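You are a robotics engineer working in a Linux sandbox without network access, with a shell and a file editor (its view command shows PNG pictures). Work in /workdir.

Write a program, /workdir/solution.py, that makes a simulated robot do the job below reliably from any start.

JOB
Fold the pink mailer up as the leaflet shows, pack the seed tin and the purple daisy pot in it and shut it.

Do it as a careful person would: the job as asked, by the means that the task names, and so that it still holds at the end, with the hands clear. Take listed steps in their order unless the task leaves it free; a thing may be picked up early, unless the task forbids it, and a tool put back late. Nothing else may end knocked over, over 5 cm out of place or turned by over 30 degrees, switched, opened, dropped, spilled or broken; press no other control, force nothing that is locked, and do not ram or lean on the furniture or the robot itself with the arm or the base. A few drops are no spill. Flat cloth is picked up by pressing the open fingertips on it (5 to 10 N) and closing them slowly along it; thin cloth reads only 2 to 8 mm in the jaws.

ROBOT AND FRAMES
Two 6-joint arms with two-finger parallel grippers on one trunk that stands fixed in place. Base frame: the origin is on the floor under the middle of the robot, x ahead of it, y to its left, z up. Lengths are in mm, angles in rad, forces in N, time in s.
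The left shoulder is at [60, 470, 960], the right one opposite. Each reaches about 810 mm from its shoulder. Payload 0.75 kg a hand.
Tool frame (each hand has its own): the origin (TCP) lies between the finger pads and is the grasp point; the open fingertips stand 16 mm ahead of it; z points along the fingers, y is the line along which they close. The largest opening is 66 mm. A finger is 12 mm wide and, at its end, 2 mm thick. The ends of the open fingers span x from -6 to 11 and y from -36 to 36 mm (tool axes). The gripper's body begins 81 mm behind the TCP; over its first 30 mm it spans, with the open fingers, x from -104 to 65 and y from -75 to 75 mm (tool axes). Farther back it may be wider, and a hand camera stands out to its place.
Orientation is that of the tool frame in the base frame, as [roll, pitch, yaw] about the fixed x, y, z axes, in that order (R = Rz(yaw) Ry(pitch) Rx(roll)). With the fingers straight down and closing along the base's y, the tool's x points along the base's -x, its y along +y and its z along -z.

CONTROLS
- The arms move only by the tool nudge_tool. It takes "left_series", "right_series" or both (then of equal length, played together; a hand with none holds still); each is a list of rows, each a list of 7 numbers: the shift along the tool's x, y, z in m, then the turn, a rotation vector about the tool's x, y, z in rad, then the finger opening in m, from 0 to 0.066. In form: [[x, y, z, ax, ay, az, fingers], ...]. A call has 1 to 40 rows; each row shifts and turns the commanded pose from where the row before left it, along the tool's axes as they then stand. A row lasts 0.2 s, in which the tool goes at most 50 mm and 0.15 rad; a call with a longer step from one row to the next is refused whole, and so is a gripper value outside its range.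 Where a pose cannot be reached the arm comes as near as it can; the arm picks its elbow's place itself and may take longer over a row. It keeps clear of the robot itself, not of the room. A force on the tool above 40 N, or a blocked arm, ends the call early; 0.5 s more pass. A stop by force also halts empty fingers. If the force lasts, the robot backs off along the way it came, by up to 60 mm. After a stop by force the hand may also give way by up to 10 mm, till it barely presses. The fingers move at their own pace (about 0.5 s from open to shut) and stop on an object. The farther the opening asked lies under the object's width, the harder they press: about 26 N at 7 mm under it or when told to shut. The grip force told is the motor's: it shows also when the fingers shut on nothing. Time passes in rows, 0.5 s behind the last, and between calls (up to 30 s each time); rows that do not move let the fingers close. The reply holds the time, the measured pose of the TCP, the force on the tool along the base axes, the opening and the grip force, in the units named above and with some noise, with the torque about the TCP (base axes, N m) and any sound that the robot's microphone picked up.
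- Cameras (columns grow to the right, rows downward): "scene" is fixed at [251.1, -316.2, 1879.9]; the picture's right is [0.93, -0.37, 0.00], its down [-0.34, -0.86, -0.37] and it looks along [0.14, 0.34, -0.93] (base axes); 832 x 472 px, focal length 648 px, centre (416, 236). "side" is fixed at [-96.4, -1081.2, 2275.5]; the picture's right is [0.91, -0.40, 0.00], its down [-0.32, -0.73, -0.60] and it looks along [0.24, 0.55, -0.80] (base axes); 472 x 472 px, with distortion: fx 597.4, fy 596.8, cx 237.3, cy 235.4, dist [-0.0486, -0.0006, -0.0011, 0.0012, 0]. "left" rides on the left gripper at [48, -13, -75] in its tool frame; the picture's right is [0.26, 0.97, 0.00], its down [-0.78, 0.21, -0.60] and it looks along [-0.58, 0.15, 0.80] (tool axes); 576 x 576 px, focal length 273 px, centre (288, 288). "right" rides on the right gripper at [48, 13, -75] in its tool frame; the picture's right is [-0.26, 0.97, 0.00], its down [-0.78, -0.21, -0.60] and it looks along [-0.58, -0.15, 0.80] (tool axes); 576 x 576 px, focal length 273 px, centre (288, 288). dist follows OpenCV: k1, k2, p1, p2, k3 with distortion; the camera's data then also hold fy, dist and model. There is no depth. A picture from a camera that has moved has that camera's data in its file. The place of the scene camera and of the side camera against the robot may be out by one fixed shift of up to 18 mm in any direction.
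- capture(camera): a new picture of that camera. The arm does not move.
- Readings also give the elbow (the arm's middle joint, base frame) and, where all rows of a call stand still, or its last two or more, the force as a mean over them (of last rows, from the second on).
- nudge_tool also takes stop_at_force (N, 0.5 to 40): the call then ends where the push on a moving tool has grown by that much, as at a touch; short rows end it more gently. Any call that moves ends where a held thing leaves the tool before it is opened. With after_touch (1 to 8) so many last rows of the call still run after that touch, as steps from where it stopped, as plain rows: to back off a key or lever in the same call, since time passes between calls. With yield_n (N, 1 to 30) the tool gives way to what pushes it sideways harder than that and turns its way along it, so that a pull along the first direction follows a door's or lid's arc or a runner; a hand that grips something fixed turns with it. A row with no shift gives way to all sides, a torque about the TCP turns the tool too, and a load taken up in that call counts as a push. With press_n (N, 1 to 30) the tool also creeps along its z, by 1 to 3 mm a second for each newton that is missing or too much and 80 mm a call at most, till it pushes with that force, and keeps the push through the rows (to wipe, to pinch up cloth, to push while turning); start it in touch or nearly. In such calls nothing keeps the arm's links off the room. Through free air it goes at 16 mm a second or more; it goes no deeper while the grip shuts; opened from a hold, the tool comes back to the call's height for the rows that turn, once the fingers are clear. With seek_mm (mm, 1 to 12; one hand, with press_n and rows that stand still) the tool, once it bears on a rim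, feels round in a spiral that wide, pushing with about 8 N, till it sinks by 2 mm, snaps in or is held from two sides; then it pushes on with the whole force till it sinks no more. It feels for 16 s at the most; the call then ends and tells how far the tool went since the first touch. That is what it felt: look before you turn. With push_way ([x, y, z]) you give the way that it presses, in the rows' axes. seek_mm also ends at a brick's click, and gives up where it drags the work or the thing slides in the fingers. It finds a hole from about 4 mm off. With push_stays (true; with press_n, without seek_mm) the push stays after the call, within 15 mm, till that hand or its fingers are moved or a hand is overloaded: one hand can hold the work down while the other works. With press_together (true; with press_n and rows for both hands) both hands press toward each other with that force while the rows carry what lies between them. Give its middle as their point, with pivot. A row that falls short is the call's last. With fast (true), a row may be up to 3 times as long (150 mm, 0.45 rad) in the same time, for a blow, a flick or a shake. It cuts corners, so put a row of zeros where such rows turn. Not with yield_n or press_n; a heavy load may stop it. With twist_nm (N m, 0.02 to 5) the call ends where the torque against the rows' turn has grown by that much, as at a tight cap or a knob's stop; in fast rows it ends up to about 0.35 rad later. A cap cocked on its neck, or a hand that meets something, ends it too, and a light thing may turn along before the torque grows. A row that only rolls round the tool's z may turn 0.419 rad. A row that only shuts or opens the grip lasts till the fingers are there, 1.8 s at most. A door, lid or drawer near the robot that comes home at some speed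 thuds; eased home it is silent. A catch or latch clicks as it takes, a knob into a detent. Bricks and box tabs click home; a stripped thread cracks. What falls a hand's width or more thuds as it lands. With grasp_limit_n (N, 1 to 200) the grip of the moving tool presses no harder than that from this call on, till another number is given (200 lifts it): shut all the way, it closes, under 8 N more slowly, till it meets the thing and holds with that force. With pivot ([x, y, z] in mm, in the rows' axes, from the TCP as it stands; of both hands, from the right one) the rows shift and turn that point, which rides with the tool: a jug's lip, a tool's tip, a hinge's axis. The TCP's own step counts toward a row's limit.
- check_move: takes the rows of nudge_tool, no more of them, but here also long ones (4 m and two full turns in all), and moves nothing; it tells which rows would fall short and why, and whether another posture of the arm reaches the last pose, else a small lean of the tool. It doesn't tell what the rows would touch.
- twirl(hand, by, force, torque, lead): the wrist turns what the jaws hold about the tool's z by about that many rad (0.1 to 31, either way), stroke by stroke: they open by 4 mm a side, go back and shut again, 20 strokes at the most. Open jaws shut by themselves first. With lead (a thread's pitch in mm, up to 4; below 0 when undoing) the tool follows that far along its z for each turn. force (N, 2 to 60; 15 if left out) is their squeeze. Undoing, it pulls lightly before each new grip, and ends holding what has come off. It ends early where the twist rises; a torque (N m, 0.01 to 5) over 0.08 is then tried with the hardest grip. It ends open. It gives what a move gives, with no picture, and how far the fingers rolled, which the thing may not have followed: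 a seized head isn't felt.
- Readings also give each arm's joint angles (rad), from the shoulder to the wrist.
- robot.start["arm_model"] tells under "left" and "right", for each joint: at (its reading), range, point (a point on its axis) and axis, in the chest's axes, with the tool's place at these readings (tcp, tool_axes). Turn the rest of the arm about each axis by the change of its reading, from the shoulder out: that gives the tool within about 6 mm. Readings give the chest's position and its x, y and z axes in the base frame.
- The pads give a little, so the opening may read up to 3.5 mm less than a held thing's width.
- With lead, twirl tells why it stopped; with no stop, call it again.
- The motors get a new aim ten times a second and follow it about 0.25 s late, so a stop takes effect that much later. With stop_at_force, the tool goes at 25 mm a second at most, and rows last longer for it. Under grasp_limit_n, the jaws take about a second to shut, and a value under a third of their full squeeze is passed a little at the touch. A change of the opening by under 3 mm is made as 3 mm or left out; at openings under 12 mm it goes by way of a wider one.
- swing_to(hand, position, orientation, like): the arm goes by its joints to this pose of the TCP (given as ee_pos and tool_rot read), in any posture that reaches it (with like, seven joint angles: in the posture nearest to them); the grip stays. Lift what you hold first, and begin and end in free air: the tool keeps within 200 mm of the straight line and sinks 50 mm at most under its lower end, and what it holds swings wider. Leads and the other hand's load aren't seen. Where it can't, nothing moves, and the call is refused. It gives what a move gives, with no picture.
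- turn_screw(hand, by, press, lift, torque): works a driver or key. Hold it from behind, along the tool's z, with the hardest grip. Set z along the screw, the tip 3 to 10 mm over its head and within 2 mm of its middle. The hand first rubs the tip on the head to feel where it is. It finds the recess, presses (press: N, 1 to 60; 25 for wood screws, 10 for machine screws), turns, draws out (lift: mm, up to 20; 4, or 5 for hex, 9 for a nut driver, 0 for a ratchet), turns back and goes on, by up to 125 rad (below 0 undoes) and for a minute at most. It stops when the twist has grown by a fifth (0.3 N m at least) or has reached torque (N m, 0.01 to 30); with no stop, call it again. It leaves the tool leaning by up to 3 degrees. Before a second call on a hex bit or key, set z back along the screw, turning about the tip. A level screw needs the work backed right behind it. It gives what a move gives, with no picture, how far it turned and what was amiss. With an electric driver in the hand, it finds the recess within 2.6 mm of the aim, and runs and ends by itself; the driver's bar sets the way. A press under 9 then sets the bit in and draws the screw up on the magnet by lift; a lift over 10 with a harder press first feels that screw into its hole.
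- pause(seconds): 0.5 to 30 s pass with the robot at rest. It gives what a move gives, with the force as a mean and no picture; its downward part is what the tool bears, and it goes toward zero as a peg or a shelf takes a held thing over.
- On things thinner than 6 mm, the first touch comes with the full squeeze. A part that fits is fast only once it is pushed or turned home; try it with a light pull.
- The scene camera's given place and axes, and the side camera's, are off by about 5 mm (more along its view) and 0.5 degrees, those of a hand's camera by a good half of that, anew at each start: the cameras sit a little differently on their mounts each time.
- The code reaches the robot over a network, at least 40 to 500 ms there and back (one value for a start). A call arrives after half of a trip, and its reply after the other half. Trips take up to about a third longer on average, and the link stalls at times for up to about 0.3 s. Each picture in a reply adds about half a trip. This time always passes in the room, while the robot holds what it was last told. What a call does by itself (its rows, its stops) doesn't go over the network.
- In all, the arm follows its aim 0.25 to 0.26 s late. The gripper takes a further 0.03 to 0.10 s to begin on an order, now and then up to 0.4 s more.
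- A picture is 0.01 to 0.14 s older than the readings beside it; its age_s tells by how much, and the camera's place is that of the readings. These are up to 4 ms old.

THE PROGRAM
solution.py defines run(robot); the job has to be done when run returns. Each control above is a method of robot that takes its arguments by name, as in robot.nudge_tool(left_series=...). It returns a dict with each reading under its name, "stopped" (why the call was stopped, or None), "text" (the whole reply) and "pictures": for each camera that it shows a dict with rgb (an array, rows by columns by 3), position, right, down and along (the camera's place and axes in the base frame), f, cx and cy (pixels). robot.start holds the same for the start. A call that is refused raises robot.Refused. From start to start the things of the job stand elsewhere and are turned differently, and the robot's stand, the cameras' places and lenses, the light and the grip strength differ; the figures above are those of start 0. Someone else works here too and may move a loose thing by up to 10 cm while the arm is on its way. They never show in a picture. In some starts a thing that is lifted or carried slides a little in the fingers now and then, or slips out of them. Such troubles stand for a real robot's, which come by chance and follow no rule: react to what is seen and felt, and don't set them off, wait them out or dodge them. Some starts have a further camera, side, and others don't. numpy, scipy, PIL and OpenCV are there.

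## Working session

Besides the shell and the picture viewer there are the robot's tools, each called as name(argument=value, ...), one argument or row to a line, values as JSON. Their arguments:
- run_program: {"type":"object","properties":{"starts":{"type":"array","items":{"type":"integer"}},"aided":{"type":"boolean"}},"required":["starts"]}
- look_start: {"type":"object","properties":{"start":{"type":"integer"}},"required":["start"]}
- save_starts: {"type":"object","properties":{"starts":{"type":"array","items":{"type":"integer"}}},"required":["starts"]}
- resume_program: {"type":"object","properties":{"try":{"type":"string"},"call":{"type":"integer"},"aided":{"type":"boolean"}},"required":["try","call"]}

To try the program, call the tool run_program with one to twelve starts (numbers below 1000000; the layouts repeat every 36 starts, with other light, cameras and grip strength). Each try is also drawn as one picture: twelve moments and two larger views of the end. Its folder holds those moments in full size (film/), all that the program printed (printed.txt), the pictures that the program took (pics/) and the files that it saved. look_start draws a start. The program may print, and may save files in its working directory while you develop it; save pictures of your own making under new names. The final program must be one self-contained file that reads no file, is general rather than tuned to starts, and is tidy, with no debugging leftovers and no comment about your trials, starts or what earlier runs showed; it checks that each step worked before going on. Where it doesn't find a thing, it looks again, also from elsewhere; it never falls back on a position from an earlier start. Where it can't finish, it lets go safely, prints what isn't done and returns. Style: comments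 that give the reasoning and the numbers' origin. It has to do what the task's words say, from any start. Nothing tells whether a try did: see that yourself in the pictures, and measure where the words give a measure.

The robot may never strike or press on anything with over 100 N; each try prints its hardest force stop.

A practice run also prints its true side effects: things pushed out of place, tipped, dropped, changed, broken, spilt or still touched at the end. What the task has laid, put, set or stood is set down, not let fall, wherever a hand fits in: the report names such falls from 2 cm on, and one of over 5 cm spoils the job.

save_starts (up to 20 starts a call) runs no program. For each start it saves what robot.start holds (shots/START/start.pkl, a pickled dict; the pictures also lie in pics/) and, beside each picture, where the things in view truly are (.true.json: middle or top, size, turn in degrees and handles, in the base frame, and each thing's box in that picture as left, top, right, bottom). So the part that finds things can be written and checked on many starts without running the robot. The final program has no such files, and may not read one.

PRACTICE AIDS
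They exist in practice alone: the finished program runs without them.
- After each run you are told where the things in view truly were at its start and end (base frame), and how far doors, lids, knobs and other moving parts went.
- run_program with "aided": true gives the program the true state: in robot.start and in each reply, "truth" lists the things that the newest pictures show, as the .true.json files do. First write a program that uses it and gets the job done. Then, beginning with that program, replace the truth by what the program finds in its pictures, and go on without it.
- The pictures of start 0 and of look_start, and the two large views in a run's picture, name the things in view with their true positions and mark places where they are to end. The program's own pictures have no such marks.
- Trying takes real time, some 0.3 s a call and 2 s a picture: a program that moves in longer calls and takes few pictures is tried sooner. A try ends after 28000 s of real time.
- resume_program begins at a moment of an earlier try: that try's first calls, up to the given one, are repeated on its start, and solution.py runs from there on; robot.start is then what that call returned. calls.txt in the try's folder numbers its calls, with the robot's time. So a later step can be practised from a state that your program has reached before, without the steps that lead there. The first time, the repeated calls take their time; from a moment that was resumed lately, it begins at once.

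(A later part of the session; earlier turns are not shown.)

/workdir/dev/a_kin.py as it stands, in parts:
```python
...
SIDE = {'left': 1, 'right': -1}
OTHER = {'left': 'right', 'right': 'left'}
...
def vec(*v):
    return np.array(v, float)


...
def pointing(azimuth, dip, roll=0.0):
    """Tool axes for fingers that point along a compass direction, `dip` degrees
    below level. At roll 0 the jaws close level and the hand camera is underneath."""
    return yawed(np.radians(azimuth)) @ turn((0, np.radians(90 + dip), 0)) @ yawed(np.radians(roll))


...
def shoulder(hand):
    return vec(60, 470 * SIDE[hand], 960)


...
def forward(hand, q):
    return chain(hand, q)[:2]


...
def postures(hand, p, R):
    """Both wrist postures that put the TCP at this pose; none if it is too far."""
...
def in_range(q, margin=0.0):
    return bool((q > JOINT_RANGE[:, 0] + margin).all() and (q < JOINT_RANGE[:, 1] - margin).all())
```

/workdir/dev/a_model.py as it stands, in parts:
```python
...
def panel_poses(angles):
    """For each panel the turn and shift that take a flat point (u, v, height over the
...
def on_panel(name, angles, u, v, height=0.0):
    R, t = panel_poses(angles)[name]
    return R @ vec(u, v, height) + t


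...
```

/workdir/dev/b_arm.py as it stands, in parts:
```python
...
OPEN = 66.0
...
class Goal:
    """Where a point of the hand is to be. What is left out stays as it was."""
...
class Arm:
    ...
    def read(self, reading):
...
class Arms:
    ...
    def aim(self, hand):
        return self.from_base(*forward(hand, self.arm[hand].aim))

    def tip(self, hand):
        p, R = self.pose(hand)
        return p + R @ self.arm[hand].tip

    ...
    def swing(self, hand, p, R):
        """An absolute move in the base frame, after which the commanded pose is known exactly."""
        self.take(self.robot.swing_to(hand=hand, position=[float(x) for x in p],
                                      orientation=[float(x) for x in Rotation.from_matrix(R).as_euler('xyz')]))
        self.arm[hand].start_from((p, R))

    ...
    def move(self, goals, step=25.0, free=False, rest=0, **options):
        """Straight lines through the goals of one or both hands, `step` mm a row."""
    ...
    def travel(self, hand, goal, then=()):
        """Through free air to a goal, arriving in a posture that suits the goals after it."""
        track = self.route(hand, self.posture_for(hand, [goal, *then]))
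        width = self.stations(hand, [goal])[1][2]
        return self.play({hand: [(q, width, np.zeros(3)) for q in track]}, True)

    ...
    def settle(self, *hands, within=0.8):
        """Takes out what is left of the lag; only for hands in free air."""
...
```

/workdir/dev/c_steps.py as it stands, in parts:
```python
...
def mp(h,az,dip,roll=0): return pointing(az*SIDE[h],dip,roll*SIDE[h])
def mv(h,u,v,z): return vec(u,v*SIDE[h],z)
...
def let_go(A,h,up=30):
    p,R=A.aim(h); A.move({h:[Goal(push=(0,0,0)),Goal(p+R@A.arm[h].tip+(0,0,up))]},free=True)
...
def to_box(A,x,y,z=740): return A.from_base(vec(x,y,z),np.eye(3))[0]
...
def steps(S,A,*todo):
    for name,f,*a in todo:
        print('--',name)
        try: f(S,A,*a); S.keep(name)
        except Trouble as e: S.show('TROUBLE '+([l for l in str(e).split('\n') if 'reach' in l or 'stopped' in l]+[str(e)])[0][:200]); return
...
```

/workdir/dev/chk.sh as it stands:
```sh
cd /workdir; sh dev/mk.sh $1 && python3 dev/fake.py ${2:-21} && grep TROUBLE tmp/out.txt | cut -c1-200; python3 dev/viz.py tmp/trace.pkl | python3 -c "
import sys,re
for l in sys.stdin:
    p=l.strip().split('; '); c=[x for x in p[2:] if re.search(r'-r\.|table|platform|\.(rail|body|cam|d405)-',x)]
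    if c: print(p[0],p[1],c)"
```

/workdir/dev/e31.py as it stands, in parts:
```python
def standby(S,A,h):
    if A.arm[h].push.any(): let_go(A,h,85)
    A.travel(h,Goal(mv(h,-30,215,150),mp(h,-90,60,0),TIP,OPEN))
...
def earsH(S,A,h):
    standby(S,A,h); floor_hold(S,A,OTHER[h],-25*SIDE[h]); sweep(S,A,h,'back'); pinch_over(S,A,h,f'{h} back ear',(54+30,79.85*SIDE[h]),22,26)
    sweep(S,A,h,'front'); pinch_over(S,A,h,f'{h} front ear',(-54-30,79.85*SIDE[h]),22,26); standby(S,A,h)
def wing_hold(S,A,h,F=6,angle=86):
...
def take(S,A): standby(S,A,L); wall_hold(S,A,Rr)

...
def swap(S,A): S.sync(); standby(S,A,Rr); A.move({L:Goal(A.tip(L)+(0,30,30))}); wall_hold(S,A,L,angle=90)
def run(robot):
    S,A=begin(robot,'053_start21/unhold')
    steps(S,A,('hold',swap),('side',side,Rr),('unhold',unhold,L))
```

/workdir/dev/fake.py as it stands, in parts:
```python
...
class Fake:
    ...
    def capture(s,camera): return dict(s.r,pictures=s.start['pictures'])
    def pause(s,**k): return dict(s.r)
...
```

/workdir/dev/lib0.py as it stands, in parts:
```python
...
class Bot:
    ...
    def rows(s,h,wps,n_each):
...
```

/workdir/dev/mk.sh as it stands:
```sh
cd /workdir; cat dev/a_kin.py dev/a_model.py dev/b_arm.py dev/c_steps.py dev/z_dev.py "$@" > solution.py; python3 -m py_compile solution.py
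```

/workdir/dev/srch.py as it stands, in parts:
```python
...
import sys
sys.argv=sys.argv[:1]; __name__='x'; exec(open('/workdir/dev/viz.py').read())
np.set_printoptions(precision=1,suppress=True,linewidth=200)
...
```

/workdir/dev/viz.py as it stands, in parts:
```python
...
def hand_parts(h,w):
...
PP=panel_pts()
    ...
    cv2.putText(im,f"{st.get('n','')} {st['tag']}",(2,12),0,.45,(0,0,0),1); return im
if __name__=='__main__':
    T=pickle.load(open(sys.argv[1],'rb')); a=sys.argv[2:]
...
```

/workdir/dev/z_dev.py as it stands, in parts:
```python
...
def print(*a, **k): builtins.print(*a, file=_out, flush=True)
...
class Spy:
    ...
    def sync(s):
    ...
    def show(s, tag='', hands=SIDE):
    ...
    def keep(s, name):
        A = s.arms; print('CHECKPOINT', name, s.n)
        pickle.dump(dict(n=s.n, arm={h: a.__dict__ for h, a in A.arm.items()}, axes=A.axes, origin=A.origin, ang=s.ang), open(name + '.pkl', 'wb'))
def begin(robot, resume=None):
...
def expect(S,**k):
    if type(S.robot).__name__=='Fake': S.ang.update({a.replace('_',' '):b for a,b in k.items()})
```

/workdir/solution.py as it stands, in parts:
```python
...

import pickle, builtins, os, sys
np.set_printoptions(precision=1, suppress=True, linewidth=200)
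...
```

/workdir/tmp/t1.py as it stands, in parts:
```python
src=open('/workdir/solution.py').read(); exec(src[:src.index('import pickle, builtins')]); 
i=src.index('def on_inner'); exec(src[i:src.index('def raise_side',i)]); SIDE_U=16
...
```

```bash
cd /workdir; cat > tmp/pk.py <<'E'
import sys; sys.argv=['x']
src=open('/workdir/dev/viz.py').read(); exec(src[:src.index("if __name__")])
ang={'front':90,'back':89,'lid':-10}
for h in SIDE: ang.update({h+' outer':90,h+' top':81,h+' inner':99,h+' front ear':90,h+' back ear':90})
TIP=vec(2.5,0,15.5)
def cloud(ang):
    return np.vstack([PP[n][::3]@Q.T+t for n,(Q,t) in panel_poses(ang).items() if n!='floor' and 'ear' not in n and 'outer' not in n])
def clear(X,w,p,R,EQ={}):
    if w not in EQ: EQ[w]=[ConvexHull(v).equations for v in hand_parts('right',w).values()]
    Y=(X-p)@R; return min((Y@e[:,:3].T+e[:,3]).max(1).min() for e in EQ[w])-1.4
for lid in(-10,-22):
  X=cloud({**ang,'lid':lid}); X=X[X[:,2]>45]
  for name,w,z,places in(('tin',55,10,[(u,v) for u in(-10,0,10) for v in(-32,-24,-16,12,20,28)]),('pot',47,24,[(u,v) for u in(-10,0,10,18) for v in(-40,-32,24,32,40)])):
    for u,v in places:
        best=[]
        for az in range(-30,121,15):
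            for dip in(90,82,74,66):
              for roll in(0,180):
                R=pointing(az,dip,roll); p=vec(u,v,z)-R@TIP; P=p+(385,45,740)
                if np.linalg.norm(P-200*R[:,2]-shoulder('right'))>590: continue
                if not any(in_range(q,.12) for q in postures('right',P,R)): continue
                best.append((round(clear(X,w,p,R),1),az,dip,roll))
        print(lid,name,u,v,sorted(best)[::-1][:2])
E
time python3 tmp/pk.py
```

```text
-10 tin -10 -32 [(np.float64(-8.9), 105, 82, 180), (np.float64(-9.0), 120, 82, 0)]
-10 tin -10 -24 [(np.float64(-2.4), 0, 90, 180), (np.float64(-3.8), 0, 82, 180)]
-10 tin -10 -16 [(np.float64(3.4), 0, 82, 180), (np.float64(-6.1), 15, 82, 180)]
-10 tin -10 12 [(np.float64(-10.2), 15, 74, 0), (np.float64(-10.3), 0, 66, 0)]
-10 tin -10 20 [(np.float64(-10.0), 15, 74, 0), (np.float64(-10.7), 105, 74, 0)]
-10 tin -10 28 [(np.float64(-10.9), 90, 74, 0), (np.float64(-11.1), 90, 74, 180)]
-10 tin 0 -32 [(np.float64(-7.3), -30, 82, 180), (np.float64(-7.6), -15, 74, 180)]
-10 tin 0 -24 [(np.float64(-3.1), -15, 82, 180), (np.float64(-3.8), 0, 82, 180)]
-10 tin 0 -16 [(np.float64(3.3), 0, 82, 180), (np.float64(2.7), 0, 74, 180)]
-10 tin 0 12 [(np.float64(-2.3), 0, 66, 0), (np.float64(-7.0), 15, 74, 180)]
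-10 tin 0 20 [(np.float64(-7.7), 75, 74, 180), (np.float64(-9.5), 75, 74, 0)]
-10 tin 0 28 [(np.float64(-8.8), 75, 74, 180), (np.float64(-9.2), 75, 66, 0)]
-10 tin 10 -32 [(np.float64(-7.5), -15, 66, 180), (np.float64(-7.7), -15, 74, 180)]
-10 tin 10 -24 [(np.float64(-0.9), -15, 74, 180), (np.float64(-3.9), 0, 82, 180)]
-10 tin 10 -16 [(np.float64(3.4), 0, 82, 180), (np.float64(2.7), 0, 74, 180)]
-10 tin 10 12 [(np.float64(-0.2), 15, 74, 180), (np.float64(-5.2), 60, 66, 0)]
-10 tin 10 20 [(np.float64(-5.9), 30, 74, 180), (np.float64(-7.4), 45, 74, 180)]
-10 tin 10 28 [(np.float64(-7.4), 15, 66, 180), (np.float64(-7.9), 45, 74, 180)]
-10 pot -10 -40 [(np.float64(-3.1), 90, 90, 180), (np.float64(-3.1), 90, 90, 0)]
-10 pot -10 -32 [(np.float64(-1.5), 0, 90, 180), (np.float64(-2.1), -15, 82, 180)]
-10 pot -10 24 [(np.float64(-4.3), 90, 74, 0), (np.float64(-4.8), 90, 74, 180)]
-10 pot -10 32 [(np.float64(-4.3), 90, 74, 0), (np.float64(-4.7), 90, 74, 180)]
-10 pot -10 40 [(np.float64(-4.5), 90, 74, 180), (np.float64(-5.4), 90, 66, 180)]
-10 pot 0 -40 [(np.float64(-4.2), -30, 74, 180), (np.float64(-5.8), -30, 66, 0)]
-10 pot 0 -32 [(np.float64(-0.3), -15, 74, 180), (np.float64(-0.6), -30, 82, 180)]
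-10 pot 0 24 [(np.float64(-1.8), 15, 66, 0), (np.float64(-2.6), 30, 74, 180)]
-10 pot 0 32 [(np.float64(-1.7), 15, 66, 0), (np.float64(-2.5), 30, 74, 180)]
-10 pot 0 40 [(np.float64(-2.6), 60, 74, 0), (np.float64(-4.9), 75, 66, 0)]
-10 pot 10 -40 [(np.float64(-3.3), -30, 66, 180), (np.float64(-4.3), -30, 74, 180)]
-10 pot 10 -32 [(np.float64(-0.2), -15, 74, 180), (np.float64(-0.3), -15, 66, 180)]
-10 pot 10 24 [(np.float64(2.7), 30, 74, 180), (np.float64(1.1), 45, 74, 180)]
-10 pot 10 32 [(np.float64(0.5), 45, 74, 180), (np.float64(-0.3), 15, 66, 180)]
-10 pot 10 40 [(np.float64(-1.2), 45, 66, 0), (np.float64(-3.4), 30, 66, 180)]
-10 pot 18 -40 [(np.float64(-4.2), -30, 74, 180), (np.float64(-6.0), -15, 66, 180)]
-10 pot 18 -32 [(np.float64(1.1), -15, 66, 180), (np.float64(-0.3), -15, 74, 180)]
-10 pot 18 24 [(np.float64(5.6), 30, 74, 180), (np.float64(4.3), 15, 66, 180)]
-10 pot 18 32 [(np.float64(1.3), 15, 66, 180), (np.float64(0.2), 30, 66, 180)]
-10 pot 18 40 [(np.float64(-0.0), 45, 66, 180), (np.float64(-1.8), 30, 66, 180)]
-22 tin -10 -32 [(np.float64(-8.9), 105, 82, 180), (np.float64(-9.0), 120, 82, 0)]
-22 tin -10 -24 [(np.float64(-2.4), 0, 90, 180), (np.float64(-3.8), 0, 82, 180)]
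-22 tin -10 -16 [(np.float64(3.4), 0, 82, 180), (np.float64(-0.9), 0, 74, 0)]
-22 tin -10 12 [(np.float64(-6.3), 105, 74, 0), (np.float64(-7.7), 105, 74, 180)]
-22 tin -10 20 [(np.float64(-7.5), 105, 74, 180), (np.float64(-8.1), 105, 74, 0)]
-22 tin -10 28 [(np.float64(-10.4), 105, 66, 180), (np.float64(-10.4), 105, 66, 0)]
-22 tin 0 -32 [(np.float64(-5.4), 120, 90, 0), (np.float64(-5.5), 60, 90, 0)]
-22 tin 0 -24 [(np.float64(-3.1), -15, 82, 180), (np.float64(-3.8), 0, 82, 180)]
-22 tin 0 -16 [(np.float64(3.3), 0, 82, 180), (np.float64(2.7), 0, 74, 180)]
-22 tin 0 12 [(np.float64(-1.2), 0, 66, 0), (np.float64(-5.2), 15, 74, 0)]
-22 tin 0 20 [(np.float64(-6.1), 75, 74, 0), (np.float64(-7.3), 75, 74, 180)]
-22 tin 0 28 [(np.float64(-8.8), 75, 74, 180), (np.float64(-8.8), 75, 74, 0)]
-22 tin 10 -32 [(np.float64(-6.3), -15, 66, 0), (np.float64(-7.5), -15, 66, 180)]
-22 tin 10 -24 [(np.float64(-0.9), -15, 74, 180), (np.float64(-3.2), -15, 66, 0)]
-22 tin 10 -16 [(np.float64(3.4), 0, 82, 180), (np.float64(2.7), 0, 74, 180)]
-22 tin 10 12 [(np.float64(-0.2), 15, 74, 180), (np.float64(-3.1), 15, 66, 0)]
-22 tin 10 20 [(np.float64(-3.3), 15, 66, 0), (np.float64(-4.4), 60, 74, 0)]
-22 tin 10 28 [(np.float64(-2.8), 15, 66, 0), (np.float64(-4.6), 60, 74, 0)]
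-22 pot -10 -40 [(np.float64(-1.5), 90, 90, 180), (np.float64(-1.5), 90, 90, 0)]
-22 pot -10 -32 [(np.float64(-1.5), 90, 90, 180), (np.float64(-1.5), 90, 90, 0)]
-22 pot -10 24 [(np.float64(-1.4), 15, 74, 0), (np.float64(-2.3), 90, 74, 0)]
-22 pot -10 32 [(np.float64(-3.0), 90, 74, 180), (np.float64(-3.0), 90, 74, 0)]
-22 pot -10 40 [(np.float64(-3.7), 90, 74, 180), (np.float64(-4.4), 90, 66, 180)]
-22 pot 0 -40 [(np.float64(-1.4), 75, 82, 0), (np.float64(-2.5), 90, 90, 180)]
-22 pot 0 -32 [(np.float64(0.3), -30, 74, 0), (np.float64(-0.3), -15, 74, 180)]
-22 pot 0 24 [(np.float64(0.4), 30, 74, 0), (np.float64(0.2), 75, 74, 180)]
-22 pot 0 32 [(np.float64(-0.4), 75, 74, 0), (np.float64(-1.7), 15, 66, 0)]
-22 pot 0 40 [(np.float64(-1.7), 75, 74, 180), (np.float64(-2.6), 60, 74, 0)]
-22 pot 10 -40 [(np.float64(-3.0), -30, 66, 0), (np.float64(-3.3), -30, 66, 180)]
-22 pot 10 -32 [(np.float64(0.7), -15, 66, 0), (np.float64(-0.2), -15, 74, 180)]
-22 pot 10 24 [(np.float64(4.6), 15, 66, 0), (np.float64(2.7), 30, 74, 180)]
-22 pot 10 32 [(np.float64(2.1), 45, 74, 0), (np.float64(0.7), 15, 66, 0)]
-22 pot 10 40 [(np.float64(-0.9), 45, 66, 0), (np.float64(-1.0), 60, 66, 0)]
-22 pot 18 -40 [(np.float64(-2.8), -30, 66, 0), (np.float64(-4.2), -30, 74, 180)]
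-22 pot 18 -32 [(np.float64(1.1), -15, 66, 180), (np.float64(0.6), -15, 66, 0)]
-22 pot 18 24 [(np.float64(7.1), 30, 74, 180), (np.float64(4.3), 15, 66, 180)]
-22 pot 18 32 [(np.float64(2.7), 30, 66, 0), (np.float64(2.4), 45, 66, 0)]
-22 pot 18 40 [(np.float64(1.5), 45, 66, 0), (np.float64(-0.0), 45, 66, 180)]
real	0m5.381s
user	0m4.623s
sys	0m0.871s
```

```bash
cd /workdir; python3 - <<'E'
s=open('dev/e31.py').read(); s=s[:s.index('def run(robot)')]
s+='''
def resync(S,A):
    for h,a in A.arm.items():
        p,R=forward(h,a.q_told); A.swing(h,p,R); a.trim[:]=0
def pack(S,A):
    h=Rr; A.move({h:Goal(A.tip(h)+(0,0,50))}); resync(S,A); standby(S,A,L); S.sync()
    for name,D,H,at,az,dip,low in(('seed tin',50,18,(0,-13),0,78,7),('purple daisy pot',42,36,(12,19),28,74,21)):
        c=to_box(A,*S.things[name]['centre'][:2]); R0=pointing(30,dip,180); R1=pointing(az,dip,180); P=vec(*at,2.8+low)
        way=[Goal(c+(0,0,low+85)),Goal(P+(-8,0,88),R1),Goal(P+(0,0,6))]
        A.travel(h,Goal(c+(0,0,H+35),R0,TIP,OPEN),[Goal(c+(0,0,low))]+way); A.settle(h); A.move({h:Goal(c+(0,0,low))},free=True); S.show('at',[h])
        A.move({h:Goal(width=20)},rest=5,grasp_limit_n=12); w=A.arm[h].opening; S.show('grip',[h])
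        A.move({h:way[:2]},free=True); A.settle(h); S.show('over',[h]); A.move({h:way[2]},step=12); A.move({h:Goal(P+(0,0,-1.5))},step=3); S.show('down',[h]); print(to_box(A,*S.things[name]['centre']))
        A.move({h:Goal(width=w+7)},rest=3,grasp_limit_n=200); S.show('open',[h])
        if 'tin' in name:
            A.move({h:[Goal(P+(0,0,22)),Goal(vec(0,20,32),width=0),Goal(vec(0,20,10))]},step=8); A.move({h:Goal(vec(0,-7,10))},step=5); S.show('pushed',[h]); A.move({h:Goal(vec(0,0,30))})
        A.move({h:Goal(A.tip(h)+(-12,0,90))},step=12); S.show('off',[h]); print(to_box(A,*S.things[name]['centre']))
    standby(S,A,h); S.sync()
def tuck_goal(h,lam,tau,w=None):
    Q,t=panel_poses({'back':90,'lid':lam,'tuck':tau})['tuck']
    return Goal(Q@vec(268,54*SIDE[h],0)+t,Q@mp(h,-130,0,TR),vec(2.5,0,0),w)
TR=90
def wing_push(h,lam,om,off=4):
    return Goal(on_panel(h+' wing',{'back':90,'lid':lam,h+' wing':om},181,100*SIDE[h],-off),mp(h,-90-np.interp(om,[0,110],[12,-10]),20,0),TIP,0)
def flaps(S,A,h,roll):
    o=OTHER[h]; S.watch=['lid','tuck',o+' wing']; g=tuck_goal(h,S.ang['lid']+S.ang['back']-90,S.ang['tuck'],50); way=[tuck_goal(h,-6,a) for a in range(0,121,15)]
    A.travel(h,Goal(g.point-45*g.axes[:,2],g.axes,g.tip,50),way if roll else [g]); A.move({h:g},free=True); A.move({h:tuck_goal(h,-6,0,0)},rest=3); S.show('pinched',[h])
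    E=lambda om,off=4:wing_push(o,-6,om,off); g=E(S.ang[o+' wing'],22)
    A.travel(o,Goal(g.point+mv(o,0,50,10),g.axes,TIP,0),[E(a) for a in(0,60,120)]); A.move({o:g},free=True)
    A.move({o:[E(a) for a in range(0,121,15)]}); S.show('swept',[o]); A.move({o:[E(a) for a in(100,80,60,45)]+[E(45,14)]}); A.move({o:Goal(A.tip(o)+mv(o,0,45,10))}); S.show('off',[o]); expect(S,**{o+' wing':60})
    if roll: A.move({h:way}); S.show('rolled',[h]); A.move({h:way[-2:3:-1]}); expect(S,tuck=60)
    A.move({h:Goal(width=40)},rest=2); A.move({h:Goal(A.tip(h)-55*A.aim(h)[1][:,2])}); S.show('free',[h]); S.sync()
def wings_in(S,A):
    S.watch=['lid','tuck','left wing','right wing']; lam=S.ang['lid']+S.ang['back']-90
    for h in SIDE:
        g=wing_push(h,lam,S.ang[h+' wing'],22); A.travel(h,g,[wing_push(h,0,110),wing_push(h,48,110)])
    A.settle(L,Rr)
    A.move({h:[wing_push(h,lam,a) for a in(S.ang[h+' wing'],80,95,106)] for h in SIDE},step=8); S.show('in')
    for a in(10,24,36,48): A.move({h:wing_push(h,a,106) for h in SIDE},step=6); S.show(f'{a}')
    A.move({h:Goal(A.tip(h)+mv(h,0,35,12)) for h in SIDE},step=8); S.show('off'); expect(S,lid=45,left_wing=90,right_wing=90); S.sync()
def tuck_push(h,lam,tau,off=3.5,r=28):
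    return Goal(on_panel('tuck',{'back':90,'lid':lam,'tuck':tau},223.7+r,-10*SIDE[h]*0,-off),mp(h,-25,48,0),TIP,0)
def shut(S,A,h):
    S.watch=['lid','tuck']; lam,tau=S.ang['lid']+S.ang['back']-90,S.ang['tuck']; standby(S,A,OTHER[h])
    way=[(lam,tau),(lam,80),(lam+1,100),(max(lam+2,50),118),(57,120),(63,116),(69,110)]
    A.travel(h,tuck_push(h,lam,tau,25),[tuck_push(h,*x) for x in way]); A.settle(h)
    for x in way: A.move({h:tuck_push(h,*x)},step=6); S.show(str(x),[h])
    A.move({h:Goal(A.tip(h)+(-20,0,6))},step=6); S.show('let',[h]); S.keep('entered')
    def top(a,off=3): return Goal(on_panel('lid',{'back':90,'lid':a},208,0,-off))
    A.move({h:[Goal(A.tip(h)+(0,0,60)),top(62,20)]}); A.move({h:[top(a) for a in(66,74,82)]},step=5); S.show('82',[h]); A.move({h:top(90)},step=3); S.show('90',[h])
    A.move({h:Goal(push=(0,0,-10))},rest=2); S.show('pressed',[h]); let_go(A,h,60); S.show('off',[h]); A.take(S.pause(seconds=10)); S.capture(camera='scene'); S.show('end',[h])
def run(robot):
    S,A=begin(robot,'054_start21/unhold')
    steps(S,A,('pack',pack),('flapsL',flaps,L,False),('flapsR',flaps,Rr,True),('wings',wings_in),('shut',shut,Rr))
'''
open('dev/e32.py','w').write(s)
E
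sed -i "s/orientation=\[float(x) for x in Rotation.from_matrix(R).as_euler('xyz')\]))/orientation=[float(x) for x in Rotation.from_matrix(R).as_euler('xyz')],\n                                      like=np.insert(self.arm[hand].q, 2, 0).tolist()))/" dev/b_arm.py
sh dev/chk.sh dev/e32.py; python3 dev/viz.py tmp/trace.pkl | cut -c1-200
```

```text
dry ok 9 16.3
310 TROUBLE the right arm cannot reach [-5.7 20.  46.6] [ 1.1  1.2  0.4 -0.2  1.4 -2.1] |l [-30. 215. 150.] e[-0.  0. -0.] F[0 0 0] |r [ -0.  -13.    8.3] e[ 0.  0. -0.] F[0 1 0] w27.0
305; at
306; grip
307; over
309; down
310; open
310; TROUBLE the right arm cannot reach [-5.7 20.  46.6] [ 1.1  1.2  0.4 -0.2  1.4 -2.1]
```

```bash
cd /workdir; python3 - <<'E'
import json,cv2,numpy as np,glob
T=[]
for n in range(36):
  for cam in('right','side','scene'):
    try: t=json.load(open(f'shots/{n}/pics/000_{cam}.true.json'))['things']
    except: continue
    im=cv2.imread(f'shots/{n}/pics/000_{cam}.png')
    for x in t:
        if x['name'] in('purple daisy pot','seed tin') :
            b=x['box']; T.append((-(b[2]-b[0]),x['name'],n,cam,b,im,x))
T.sort(key=lambda t:t[0]); rows=[]
for nm in('purple daisy pot','seed tin'):
    r=[]
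    for cam,k in(('right',4),('side',1),('scene',2)):
      for _,name,n,c,b,im,x in [t for t in T if t[1]==nm and t[3]==cam][:k]:
        cx,cy=(b[0]+b[2])/2,(b[1]+b[3])/2; s=max(b[2]-b[0],b[3]-b[1])*1.4
        r.append(cv2.resize(cv2.getRectSubPix(im,(int(s),int(s)),(cx,cy)),(180,180),interpolation=cv2.INTER_CUBIC))
    print(x); rows.append(np.hstack(r))
cv2.imwrite('tmp/a.png',np.vstack(rows))
E
```

```text
Traceback (most recent call last):
  File "<stdin>", line 10, in <module>
KeyError: 'box'
```

View /workdir/tmp/a.png

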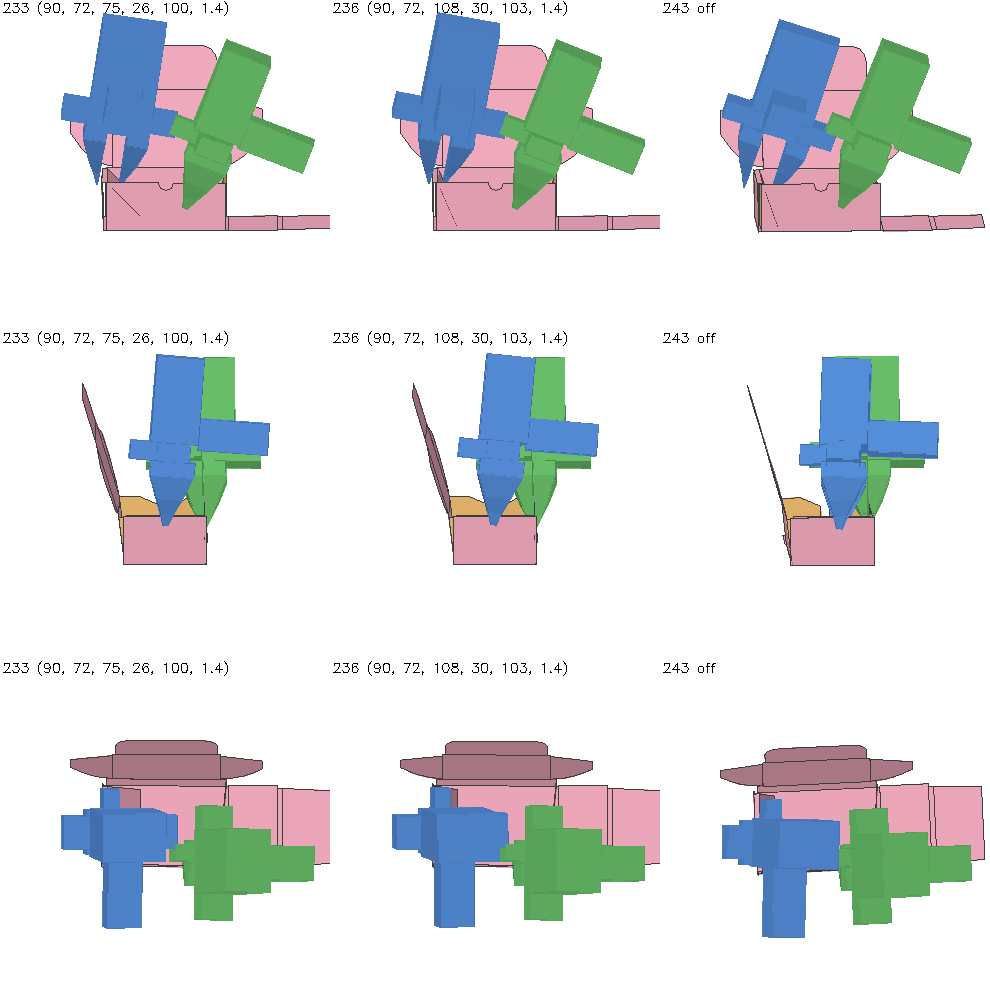

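```bash
cd /workdir; python3 - <<'E'
import json,cv2,numpy as np,glob
T=[]
for n in range(36):
  for cam in('right','side','scene'):
    try: t=json.load(open(f'shots/{n}/pics/000_{cam}.true.json'))['things']
    except: continue
    im=cv2.imread(f'shots/{n}/pics/000_{cam}.png')
    for x in t:
        if x['name'] in('purple daisy pot','seed tin') :
            b=[v for k,v in x.items() if 'box' in k][0]; T.append((-(b[2]-b[0]),x['name'],n,cam,b,im,x))
T.sort(key=lambda t:t[0]); rows=[]
for nm in('purple daisy pot','seed tin'):
    r=[]
    for cam,k in(('right',3),('side',1),('scene',2)):
      for _,name,n,c,b,im,x in [t for t in T if t[1]==nm and t[3]==cam][:k]:
        cx,cy=(b[0]+b[2])/2,(b[1]+b[3])/2; s=max(b[2]-b[0],b[3]-b[1])*1.4
        r.append(cv2.resize(cv2.getRectSubPix(im,(int(s),int(s)),(cx,cy)),(160,160),interpolation=cv2.INTER_CUBIC))
    print(x,len(r)); rows.append(np.hstack(r+[r[0]*0]*(6-len(r))))
print({(t[1],str(t[6].get('size'))) for t in T})
cv2.imwrite('tmp/a.png',np.vstack(rows))
E
```

```text
Traceback (most recent call last):
  File "<stdin>", line 10, in <module>
IndexError: list index out of range
```

View /workdir/tmp/a.png

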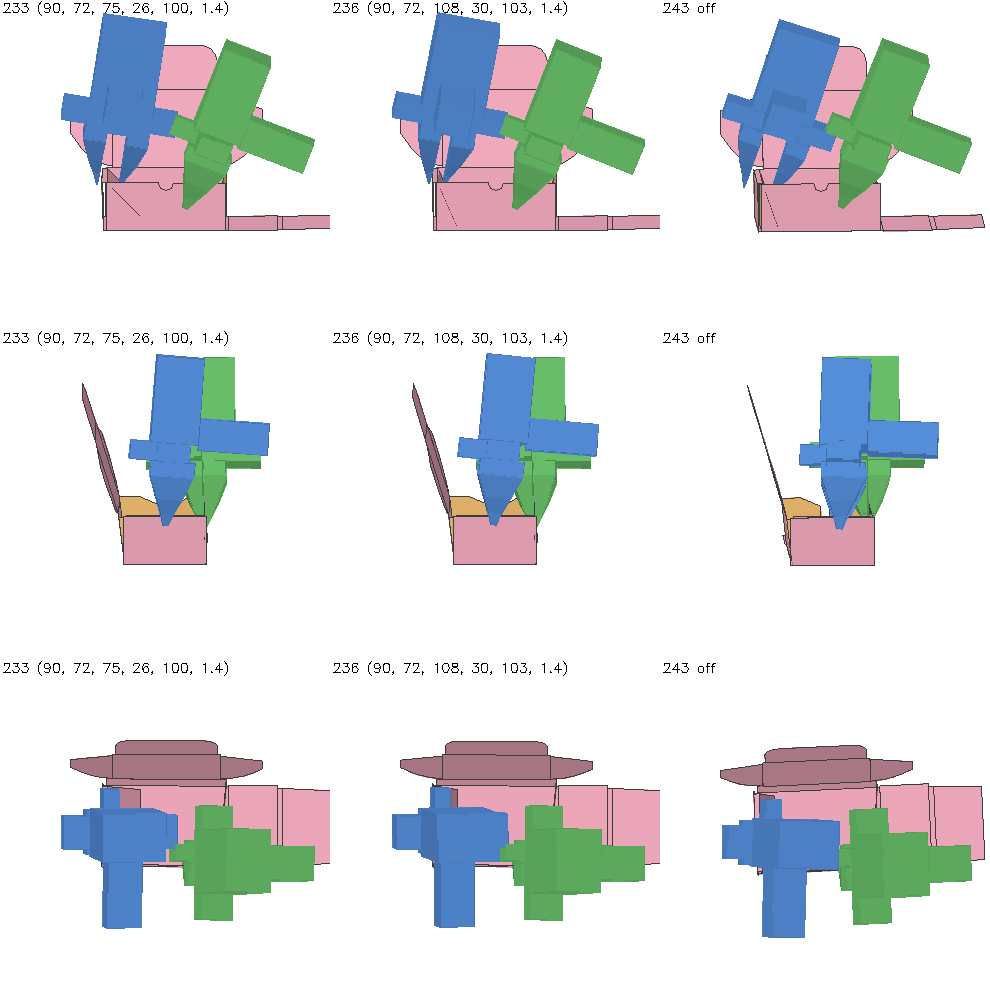

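```bash
cd /workdir; python3 - <<'E'
import json
t=json.load(open('shots/3/pics/000_scene.true.json'))
print(t.keys()); print([x for x in t['things'] if 'mailer' not in x['name']]); print([x for x in t['things'] if 'lid' in x['name']][:1]); print({k:str(v)[:400] for k,v in t.items() if k!='things'})
E
```

```text
dict_keys(['time_s', 'things'])
[{'name': 'seed tin', 'centre': [412.0, -144.0, 749.0], 'size': [50.0, 50.0, 18.0], 'yaw': -30.0, 'tilt': 0, 'foot_top_z': [740.0, 758.0], 'box': [542, 279, 569, 305]}, {'name': 'purple daisy pot', 'centre': [489.0, -4.0, 758.0], 'size': [42.0, 41.0, 36.0], 'yaw': -99.0, 'tilt': 0, 'foot_top_z': [740.0, 776.0], 'box': [478, 233, 500, 255]}]
[{'name': 'pink mailer left lid wing', 'centre': [497.0, 275.0, 741.0], 'handles': [[498.0, 301.0, 741.0]], 'moves': 'turns', 'axis': [0.94, 0.33, 0.0], 'pivot': [503.0, 252.0, 741.0], 'now': 0.0, 'shut_open': [90.0, 0.0], 'box': [336, 210, 369, 249]}]
{'time_s': '0.0'}
```

```bash
cd /workdir; python3 - <<'E'
import json,cv2,numpy as np,glob
T=[]
for n in range(36):
  for cam in('right','side','scene'):
    try: t=json.load(open(f'shots/{n}/pics/000_{cam}.true.json'))['things']
    except: continue
    im=cv2.imread(f'shots/{n}/pics/000_{cam}.png')
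    for x in t:
        if x['name'] in('purple daisy pot','seed tin') and 'box' in x:
            b=x['box']; T.append((-(b[2]-b[0]),x['name'],n,cam,b,im,x))
T.sort(key=lambda t:t[0]); rows=[]
for nm in('purple daisy pot','seed tin'):
    r=[]
    for cam,k in(('right',3),('side',1),('scene',2)):
      for _,name,n,c,b,im,x in [t for t in T if t[1]==nm and t[3]==cam][:k]:
        cx,cy=(b[0]+b[2])/2,(b[1]+b[3])/2; s=max(b[2]-b[0],b[3]-b[1])*1.4
        r.append(cv2.resize(cv2.getRectSubPix(im,(int(s),int(s)),(cx,cy)),(140,140),interpolation=cv2.INTER_CUBIC))
    rows.append(np.hstack(r+[r[0]*0]*(6-len(r))))
print({(t[1],str(t[6].get('size'))) for t in T})
cv2.imwrite('tmp/b.png',np.vstack(rows))
E
```

```text
{('seed tin', '[50.0, 50.0, 18.0]'), ('purple daisy pot', '[42.0, 41.0, 36.0]')}
```

View /workdir/tmp/b.png

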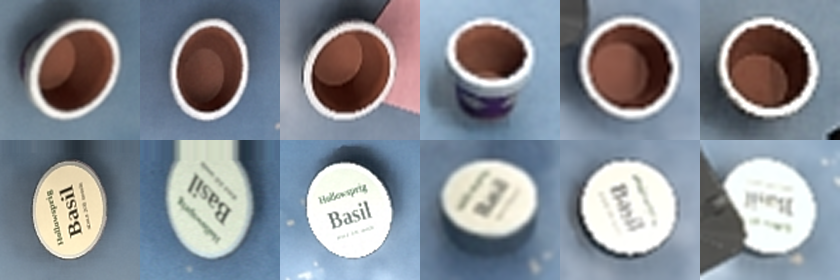

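```bash
cd /workdir; python3 - <<'E'
s=open('dev/e32.py').read()
s=s.replace("(0,-13),0,78,7),('purple daisy pot',42,36,(12,19),28,74,21)","(-5,-19),0,79,8),('purple daisy pot',42,36,(17,26),30,73,22)")
i=s.index("        if 'tin' in name:"); j=s.index("        A.move({h:Goal(A.tip(h)+(-12,0,90))}"); s=s[:i]+s[j:]
open('dev/e32.py','w').write(s)
E
sh dev/chk.sh dev/e32.py; python3 dev/viz.py tmp/trace.pkl | cut -c1-200
```

```text
dry ok 10 18.6
311 TROUBLE the right arm cannot reach [ 605.2 -112.7  825.1] |l [-30. 215. 150.] e[-0.  0. -0.] F[0 0 0] |r [-17.  -19.   99.3] e[ 0.  0. -0.] F[0 1 0] w27.0
305; at
306; grip
307; over
309; down
310; open
311; off
311; TROUBLE the right arm cannot reach [ 605.2 -112.7  825.1]
```

```bash
cd /workdir; sed -i 's/(17,26),30,73,22)/(19,26),20,66,22)/' dev/e32.py; sh dev/chk.sh dev/e32.py; python3 dev/viz.py tmp/trace.pkl | cut -c1-200
```

```text
dry ok 10 18.6
311 TROUBLE the right arm cannot reach [ 603.8 -113.6  824.1] |l [-30. 215. 150.] e[-0.  0. -0.] F[0 0 0] |r [-17.  -19.   99.3] e[ 0.  0. -0.] F[0 1 0] w27.0
305; at
306; grip
307; over
309; down
310; open
311; off
311; TROUBLE the right arm cannot reach [ 603.8 -113.6  824.1]
```

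```bash
cd /workdir; cat > tmp/t2.py <<'E'
src=open('/workdir/solution.py').read(); exec(src[:src.index('import pickle, builtins')]); 
np.set_printoptions(precision=2,suppress=True)
for roll in(0,180):
  for az,dip,P in((30,66,(611,-109,762)),(30,66,(611,-109,850)),(20,66,(400,79,850)),(20,66,(406,79,765)),(30,79,(531,-191,748)),(0,79,(380,34,750))):
    R=pointing(az,dip,roll); p=vec(*P)-R@TIP
    print(roll,az,dip,P,np.linalg.norm(p-200*R[:,2]-shoulder('right')).round(),*[str(q)+('ok' if in_range(q,.1) else '--') for q in postures('right',p,R)])
E
python3 tmp/t2.py
```

```text
0 30 66 (611, -109, 762) 574.0 [ 0.59  1.05  0.85 -0.04  0.82  0.08]ok [ 0.59  1.05  0.85  3.11 -0.82 -3.06]--
0 30 66 (611, -109, 850) 580.0 [ 0.59  0.93  0.78 -0.03  1.01  0.08]ok [ 0.59  0.93  0.78  3.11 -1.01 -3.07]--
0 20 66 (400, 79, 850) 588.0 [ 1.11  0.98  0.69 -0.31  1.18  0.83]ok [ 1.11  0.98  0.69  2.83 -1.18 -2.31]ok
0 20 66 (406, 79, 765) 584.0 [ 1.1   1.1   0.74 -0.33  1.01  0.89]ok [ 1.1   1.1   0.74  2.81 -1.01 -2.26]ok
0 30 79 (531, -191, 748) 509.0 [ 0.54  0.81  1.35 -0.    0.8   0.01]ok [ 0.54  0.81  1.35  3.14 -0.8  -3.13]--
0 0 79 (380, 34, 750) 577.0 [ 1.06  1.06  0.82 -0.18  1.17  1.12]ok [ 1.06  1.06  0.82  2.96 -1.17 -2.02]--
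180 30 66 (611, -109, 762) 569.0 [ 0.59  1.03  0.9  -0.04  0.79 -3.06]-- [ 0.59  1.03  0.9   3.1  -0.79  0.09]--
180 30 66 (611, -109, 850) 575.0 [ 0.59  0.91  0.84 -0.03  0.98 -3.06]-- [ 0.59  0.91  0.84  3.11 -0.98  0.08]--
180 20 66 (400, 79, 850) 584.0 [ 1.11  0.96  0.74 -0.31  1.15 -2.29]ok [ 1.11  0.96  0.74  2.83 -1.15  0.85]ok
180 20 66 (406, 79, 765) 580.0 [ 1.1   1.08  0.78 -0.34  0.99 -2.24]ok [ 1.1   1.08  0.78  2.8  -0.99  0.9 ]ok
180 30 79 (531, -191, 748) 504.0 [ 0.54  0.79  1.38 -0.    0.78 -3.13]-- [ 0.54  0.79  1.38  3.14 -0.78  0.01]--
180 0 79 (380, 34, 750) 575.0 [ 1.07  1.05  0.84 -0.18  1.16 -2.01]ok [ 1.07  1.05  0.84  2.96 -1.16  1.14]--
```

```bash
cd /workdir; sed -i 's/R0=pointing(30,dip,180)/R0=pointing(10,dip,180)/' dev/e32.py; sh dev/chk.sh dev/e32.py; python3 dev/viz.py tmp/trace.pkl | cut -c1-200
```

```text
dry ok 29 64.5
330 TROUBLE the right arm cannot reach [479.  -33.2 979.1] |l [ 73.3  96.1 249.7] e[ 0. -0.  0.] F[0 0 0] w40.0 |r [  50.6 -146.7  139.1] e[0. 0. 0.] F[0 1 0] lid? tuck? LW?
305; at; r.fing-1-right wing 2
306; grip
307; over
309; down
310; open
311; off
313; at
314; grip
315; over
317; down
318; open
319; off
323; pinched; l.tip-1-tuck 2; l.fing-1-tuck -1
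326; swept; l.tip-1-tuck 2; l.fing-1-tuck -1
328; off; l.tip-1-tuck 2; l.fing-1-tuck -1
330; free
330; TROUBLE the right arm cannot reach [479.  -33.2 979.1]
```

```bash
cd /workdir; cat > tmp/t2.py <<'E'
src=open('/workdir/solution.py').read(); exec(src[:src.index('import pickle, builtins')]); 
np.set_printoptions(precision=2,suppress=True)
for h in SIDE:
 for TR in(90,-90):
  for az in(-130,-110):
   print(h,TR,az)
   for tau in(0,30,60,90,120):
    Q,t=panel_poses({'back':90,'lid':-6,'tuck':tau})['tuck']; R=Q@mp(h,az,0,TR); p=Q@vec(268,54*SIDE[h],0)+t+(385,45,740)
    print('   ',tau,R[:,0],*[str(q[2:])+('ok' if in_range(q,.1) else '--') for q in postures(h,p,R)])
E
python3 tmp/t2.py
```

```text
left 90 -130
    0 [ 0.08 -0.64  0.76] [1.52 0.99 1.01 1.62]ok [ 1.52 -2.15 -1.01 -1.52]ok
    30 [-0.31 -0.64  0.7 ] [1.89 1.3  0.53 0.94]ok [ 1.89 -1.84 -0.53 -2.21]ok
    60 [-0.62 -0.64  0.45] [ 2.16  2.63  0.5  -0.7 ]ok [ 2.16 -0.52 -0.5   2.44]ok
    90 [-0.76 -0.64  0.08] [ 2.27  3.04  1.09 -1.45]-- [ 2.27 -0.1  -1.09  1.69]ok
    120 [-0.7  -0.64 -0.31] [ 2.15  2.98  1.62 -1.86]-- [ 2.15 -0.16 -1.62  1.28]ok
left 90 -110
    0 [ 0.1  -0.34  0.93] [1.69 1.49 1.06 1.16]ok [ 1.69 -1.65 -1.06 -1.98]ok
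    30 [-0.38 -0.34  0.86] [1.93 1.76 0.89 0.43]ok [ 1.93 -1.38 -0.89 -2.72]ok
    60 [-0.76 -0.34  0.55] [ 2.1   2.18  0.93 -0.44]ok [ 2.1  -0.96 -0.93  2.7 ]ok
    90 [-0.93 -0.34  0.1 ] [ 2.17  2.44  1.17 -1.18]ok [ 2.17 -0.7  -1.17  1.96]ok
    120 [-0.86 -0.34 -0.38] [ 2.09  2.46  1.45 -1.76]ok [ 2.09 -0.68 -1.45  1.39]ok
left -90 -130
    0 [-0.08  0.64 -0.76] [ 1.52  0.99  1.01 -1.52]ok [ 1.52 -2.15 -1.01  1.62]ok
    30 [ 0.31  0.64 -0.7 ] [ 1.89  1.3   0.53 -2.21]ok [ 1.89 -1.84 -0.53  0.94]ok
    60 [ 0.62  0.64 -0.45] [2.16 2.63 0.5  2.44]ok [ 2.16 -0.52 -0.5  -0.7 ]ok
    90 [ 0.76  0.64 -0.08] [2.27 3.04 1.09 1.69]-- [ 2.27 -0.1  -1.09 -1.45]ok
    120 [0.7  0.64 0.31] [2.15 2.98 1.62 1.28]-- [ 2.15 -0.16 -1.62 -1.86]ok
left -90 -110
    0 [-0.1   0.34 -0.93] [ 1.69  1.49  1.06 -1.98]ok [ 1.69 -1.65 -1.06  1.16]ok
    30 [ 0.38  0.34 -0.86] [ 1.93  1.76  0.89 -2.72]ok [ 1.93 -1.38 -0.89  0.43]ok
    60 [ 0.76  0.34 -0.55] [2.1  2.18 0.93 2.7 ]ok [ 2.1  -0.96 -0.93 -0.44]ok
    90 [ 0.93  0.34 -0.1 ] [2.17 2.44 1.17 1.96]ok [ 2.17 -0.7  -1.17 -1.18]ok
    120 [0.86 0.34 0.38] [2.09 2.46 1.45 1.39]ok [ 2.09 -0.68 -1.45 -1.76]ok
right 90 -130
    0 [0.08 0.64 0.76] [1.24 0.92 0.96 1.83]ok [ 1.24 -2.22 -0.96 -1.31]ok
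    30 [-0.31  0.64  0.7 ] [1.63 1.11 0.43 1.25]ok [ 1.63 -2.03 -0.43 -1.89]ok
    60 [-0.62  0.64  0.45] [ 1.9   2.91  0.35 -0.88]ok [ 1.9  -0.23 -0.35  2.27]ok
    90 [-0.76  0.64  0.08] [ 1.99 -3.04  0.93 -1.54]-- [ 1.99  0.1  -0.93  1.6 ]ok
    120 [-0.7   0.64 -0.31] [ 1.88 -3.13  1.42 -1.9 ]-- [ 1.88  0.01 -1.42  1.24]ok
right 90 -110
    0 [0.1  0.34 0.93] [1.46 1.5  0.93 1.3 ]ok [ 1.46 -1.64 -0.93 -1.84]ok
    30 [-0.38  0.34  0.86] [1.7  1.82 0.73 0.52]ok [ 1.7  -1.32 -0.73 -2.62]ok
    60 [-0.76  0.34  0.55] [ 1.87  2.32  0.76 -0.43]ok [ 1.87 -0.83 -0.76  2.72]ok
    90 [-0.93  0.34  0.1 ] [ 1.93  2.61  1.01 -1.18]ok [ 1.93 -0.54 -1.01  1.96]ok
    120 [-0.86  0.34 -0.38] [ 1.86  2.63  1.28 -1.73]ok [ 1.86 -0.51 -1.28  1.41]ok
right -90 -130
    0 [-0.08 -0.64 -0.76] [ 1.24  0.92  0.96 -1.31]ok [ 1.24 -2.22 -0.96  1.83]ok
    30 [ 0.31 -0.64 -0.7 ] [ 1.63  1.11  0.43 -1.89]ok [ 1.63 -2.03 -0.43  1.25]ok
    60 [ 0.62 -0.64 -0.45] [1.9  2.91 0.35 2.27]ok [ 1.9  -0.23 -0.35 -0.88]ok
    90 [ 0.76 -0.64 -0.08] [ 1.99 -3.04  0.93  1.6 ]-- [ 1.99  0.1  -0.93 -1.54]ok
    120 [ 0.7  -0.64  0.31] [ 1.88 -3.13  1.42  1.24]-- [ 1.88  0.01 -1.42 -1.9 ]ok
right -90 -110
    0 [-0.1  -0.34 -0.93] [ 1.46  1.5   0.93 -1.84]ok [ 1.46 -1.64 -0.93  1.3 ]ok
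    30 [ 0.38 -0.34 -0.86] [ 1.7   1.82  0.73 -2.62]ok [ 1.7  -1.32 -0.73  0.52]ok
    60 [ 0.76 -0.34 -0.55] [1.87 2.32 0.76 2.72]ok [ 1.87 -0.83 -0.76 -0.43]ok
    90 [ 0.93 -0.34 -0.1 ] [1.93 2.61 1.01 1.96]ok [ 1.93 -0.54 -1.01 -1.18]ok
    120 [ 0.86 -0.34  0.38] [1.86 2.63 1.28 1.41]ok [ 1.86 -0.51 -1.28 -1.73]ok
```

```bash
cd /workdir; python3 - <<'E'
s=open('dev/e32.py').read()
s=s.replace("mp(h,-130,0,TR)","mp(h,-112,0,TR)").replace("TR=90","TR=-90").replace("vec(268,54*SIDE[h],0)","vec(262,57*SIDE[h],0)")
s=s.replace("A.move({h:tuck_goal(h,-6,0,0)},rest=3); S.show('pinched',[h])","A.move({h:tuck_goal(h,-6,S.ang['tuck'],0)},rest=3); S.show('pinched',[h])\n    if roll: A.move({h:way}); S.show('rolled',[h]); A.move({h:way[-2:3:-1]}); expect(S,tuck=60)")
s=s.replace("expect(S,**{o+' wing':60})\n    if roll: A.move({h:way}); S.show('rolled',[h]); A.move({h:way[-2:3:-1]}); expect(S,tuck=60)","expect(S,**{o+' wing':60})")
s=s.replace("('flapsL',flaps,L,False),('flapsR',flaps,Rr,True)","('flapsL',flaps,L,True),('flapsR',flaps,Rr,False)")
open('dev/e32.py','w').write(s)
E
sh dev/chk.sh dev/e32.py; python3 dev/viz.py tmp/trace.pkl | cut -c1-200 | tail -28
```

```text
dry ok 64 137.60000000000002
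363 90 ['r.rail-tuck 2']
364 pressed ['r.rail-tuck 2']
323; pinched; l.tip+1-tuck 2; l.fing+1-tuck -1
324; rolled
328; swept; l.tip+1-tuck -1; l.fing+1-tuck -4
330; off; l.tip+1-tuck -1; l.fing+1-tuck -4
332; free
335; pinched; r.tip-1-tuck -1; r.fing-1-tuck -4
338; swept; r.tip-1-tuck -1; r.fing-1-tuck -4
340; off; r.tip-1-tuck -1; r.fing-1-tuck -4
342; free
345; in; l.tip+1-left wing -2; l.fing+1-left wing -7; l.tip-1-left wing 1; l.fing-1-left wing -10; r.tip+1-right wing 1; r.fing+1-right wing -10; r.tip-1-right wing -1; r.fing-1-right wing -7
346; 10; l.fing+1-left wing -10; r.fing-1-right wing -10
347; 24; l.fing+1-left wing -0; r.fing-1-right wing -0
348; 36
349; 48
350; off
353; (44.30000000000001, 60); r.tip+1-tuck -0; r.tip-1-tuck 0
354; (44.30000000000001, 80); r.tip+1-tuck -4; r.fing+1-tuck 2; r.tip-1-tuck -3; r.fing-1-tuck 1
355; (45.30000000000001, 100); r.tip+1-tuck -2; r.fing+1-tuck -6; r.tip-1-tuck -2; r.fing-1-tuck -6
356; (50, 118); r.fing+1-tuck -9; r.fing-1-tuck -10
357; (57, 120); r.fing+1-tuck -12; r.fing-1-tuck -13
358; (63, 116); r.fing+1-tuck -13; r.fing-1-tuck -14
359; (69, 110); r.fing+1-tuck -13; r.fing-1-tuck -15
360; let; r.fing+1-tuck -0; r.fing-1-tuck -6
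362; 82; r.fing+1-tuck -14; r.fing-1-tuck -16
363; 90; r.fing+1-tuck -15; r.fing-1-tuck -16; r.rail-tuck 2
364; pressed; r.fing+1-tuck -15; r.fing-1-tuck -16; r.rail-tuck 2
365; off; r.tip+1-tuck -4; r.fing+1-tuck 1; r.tip-1-tuck -4; r.fing-1-tuck -0
367; end; r.tip+1-tuck -4; r.fing+1-tuck 1; r.tip-1-tuck -4; r.fing-1-tuck -0
```

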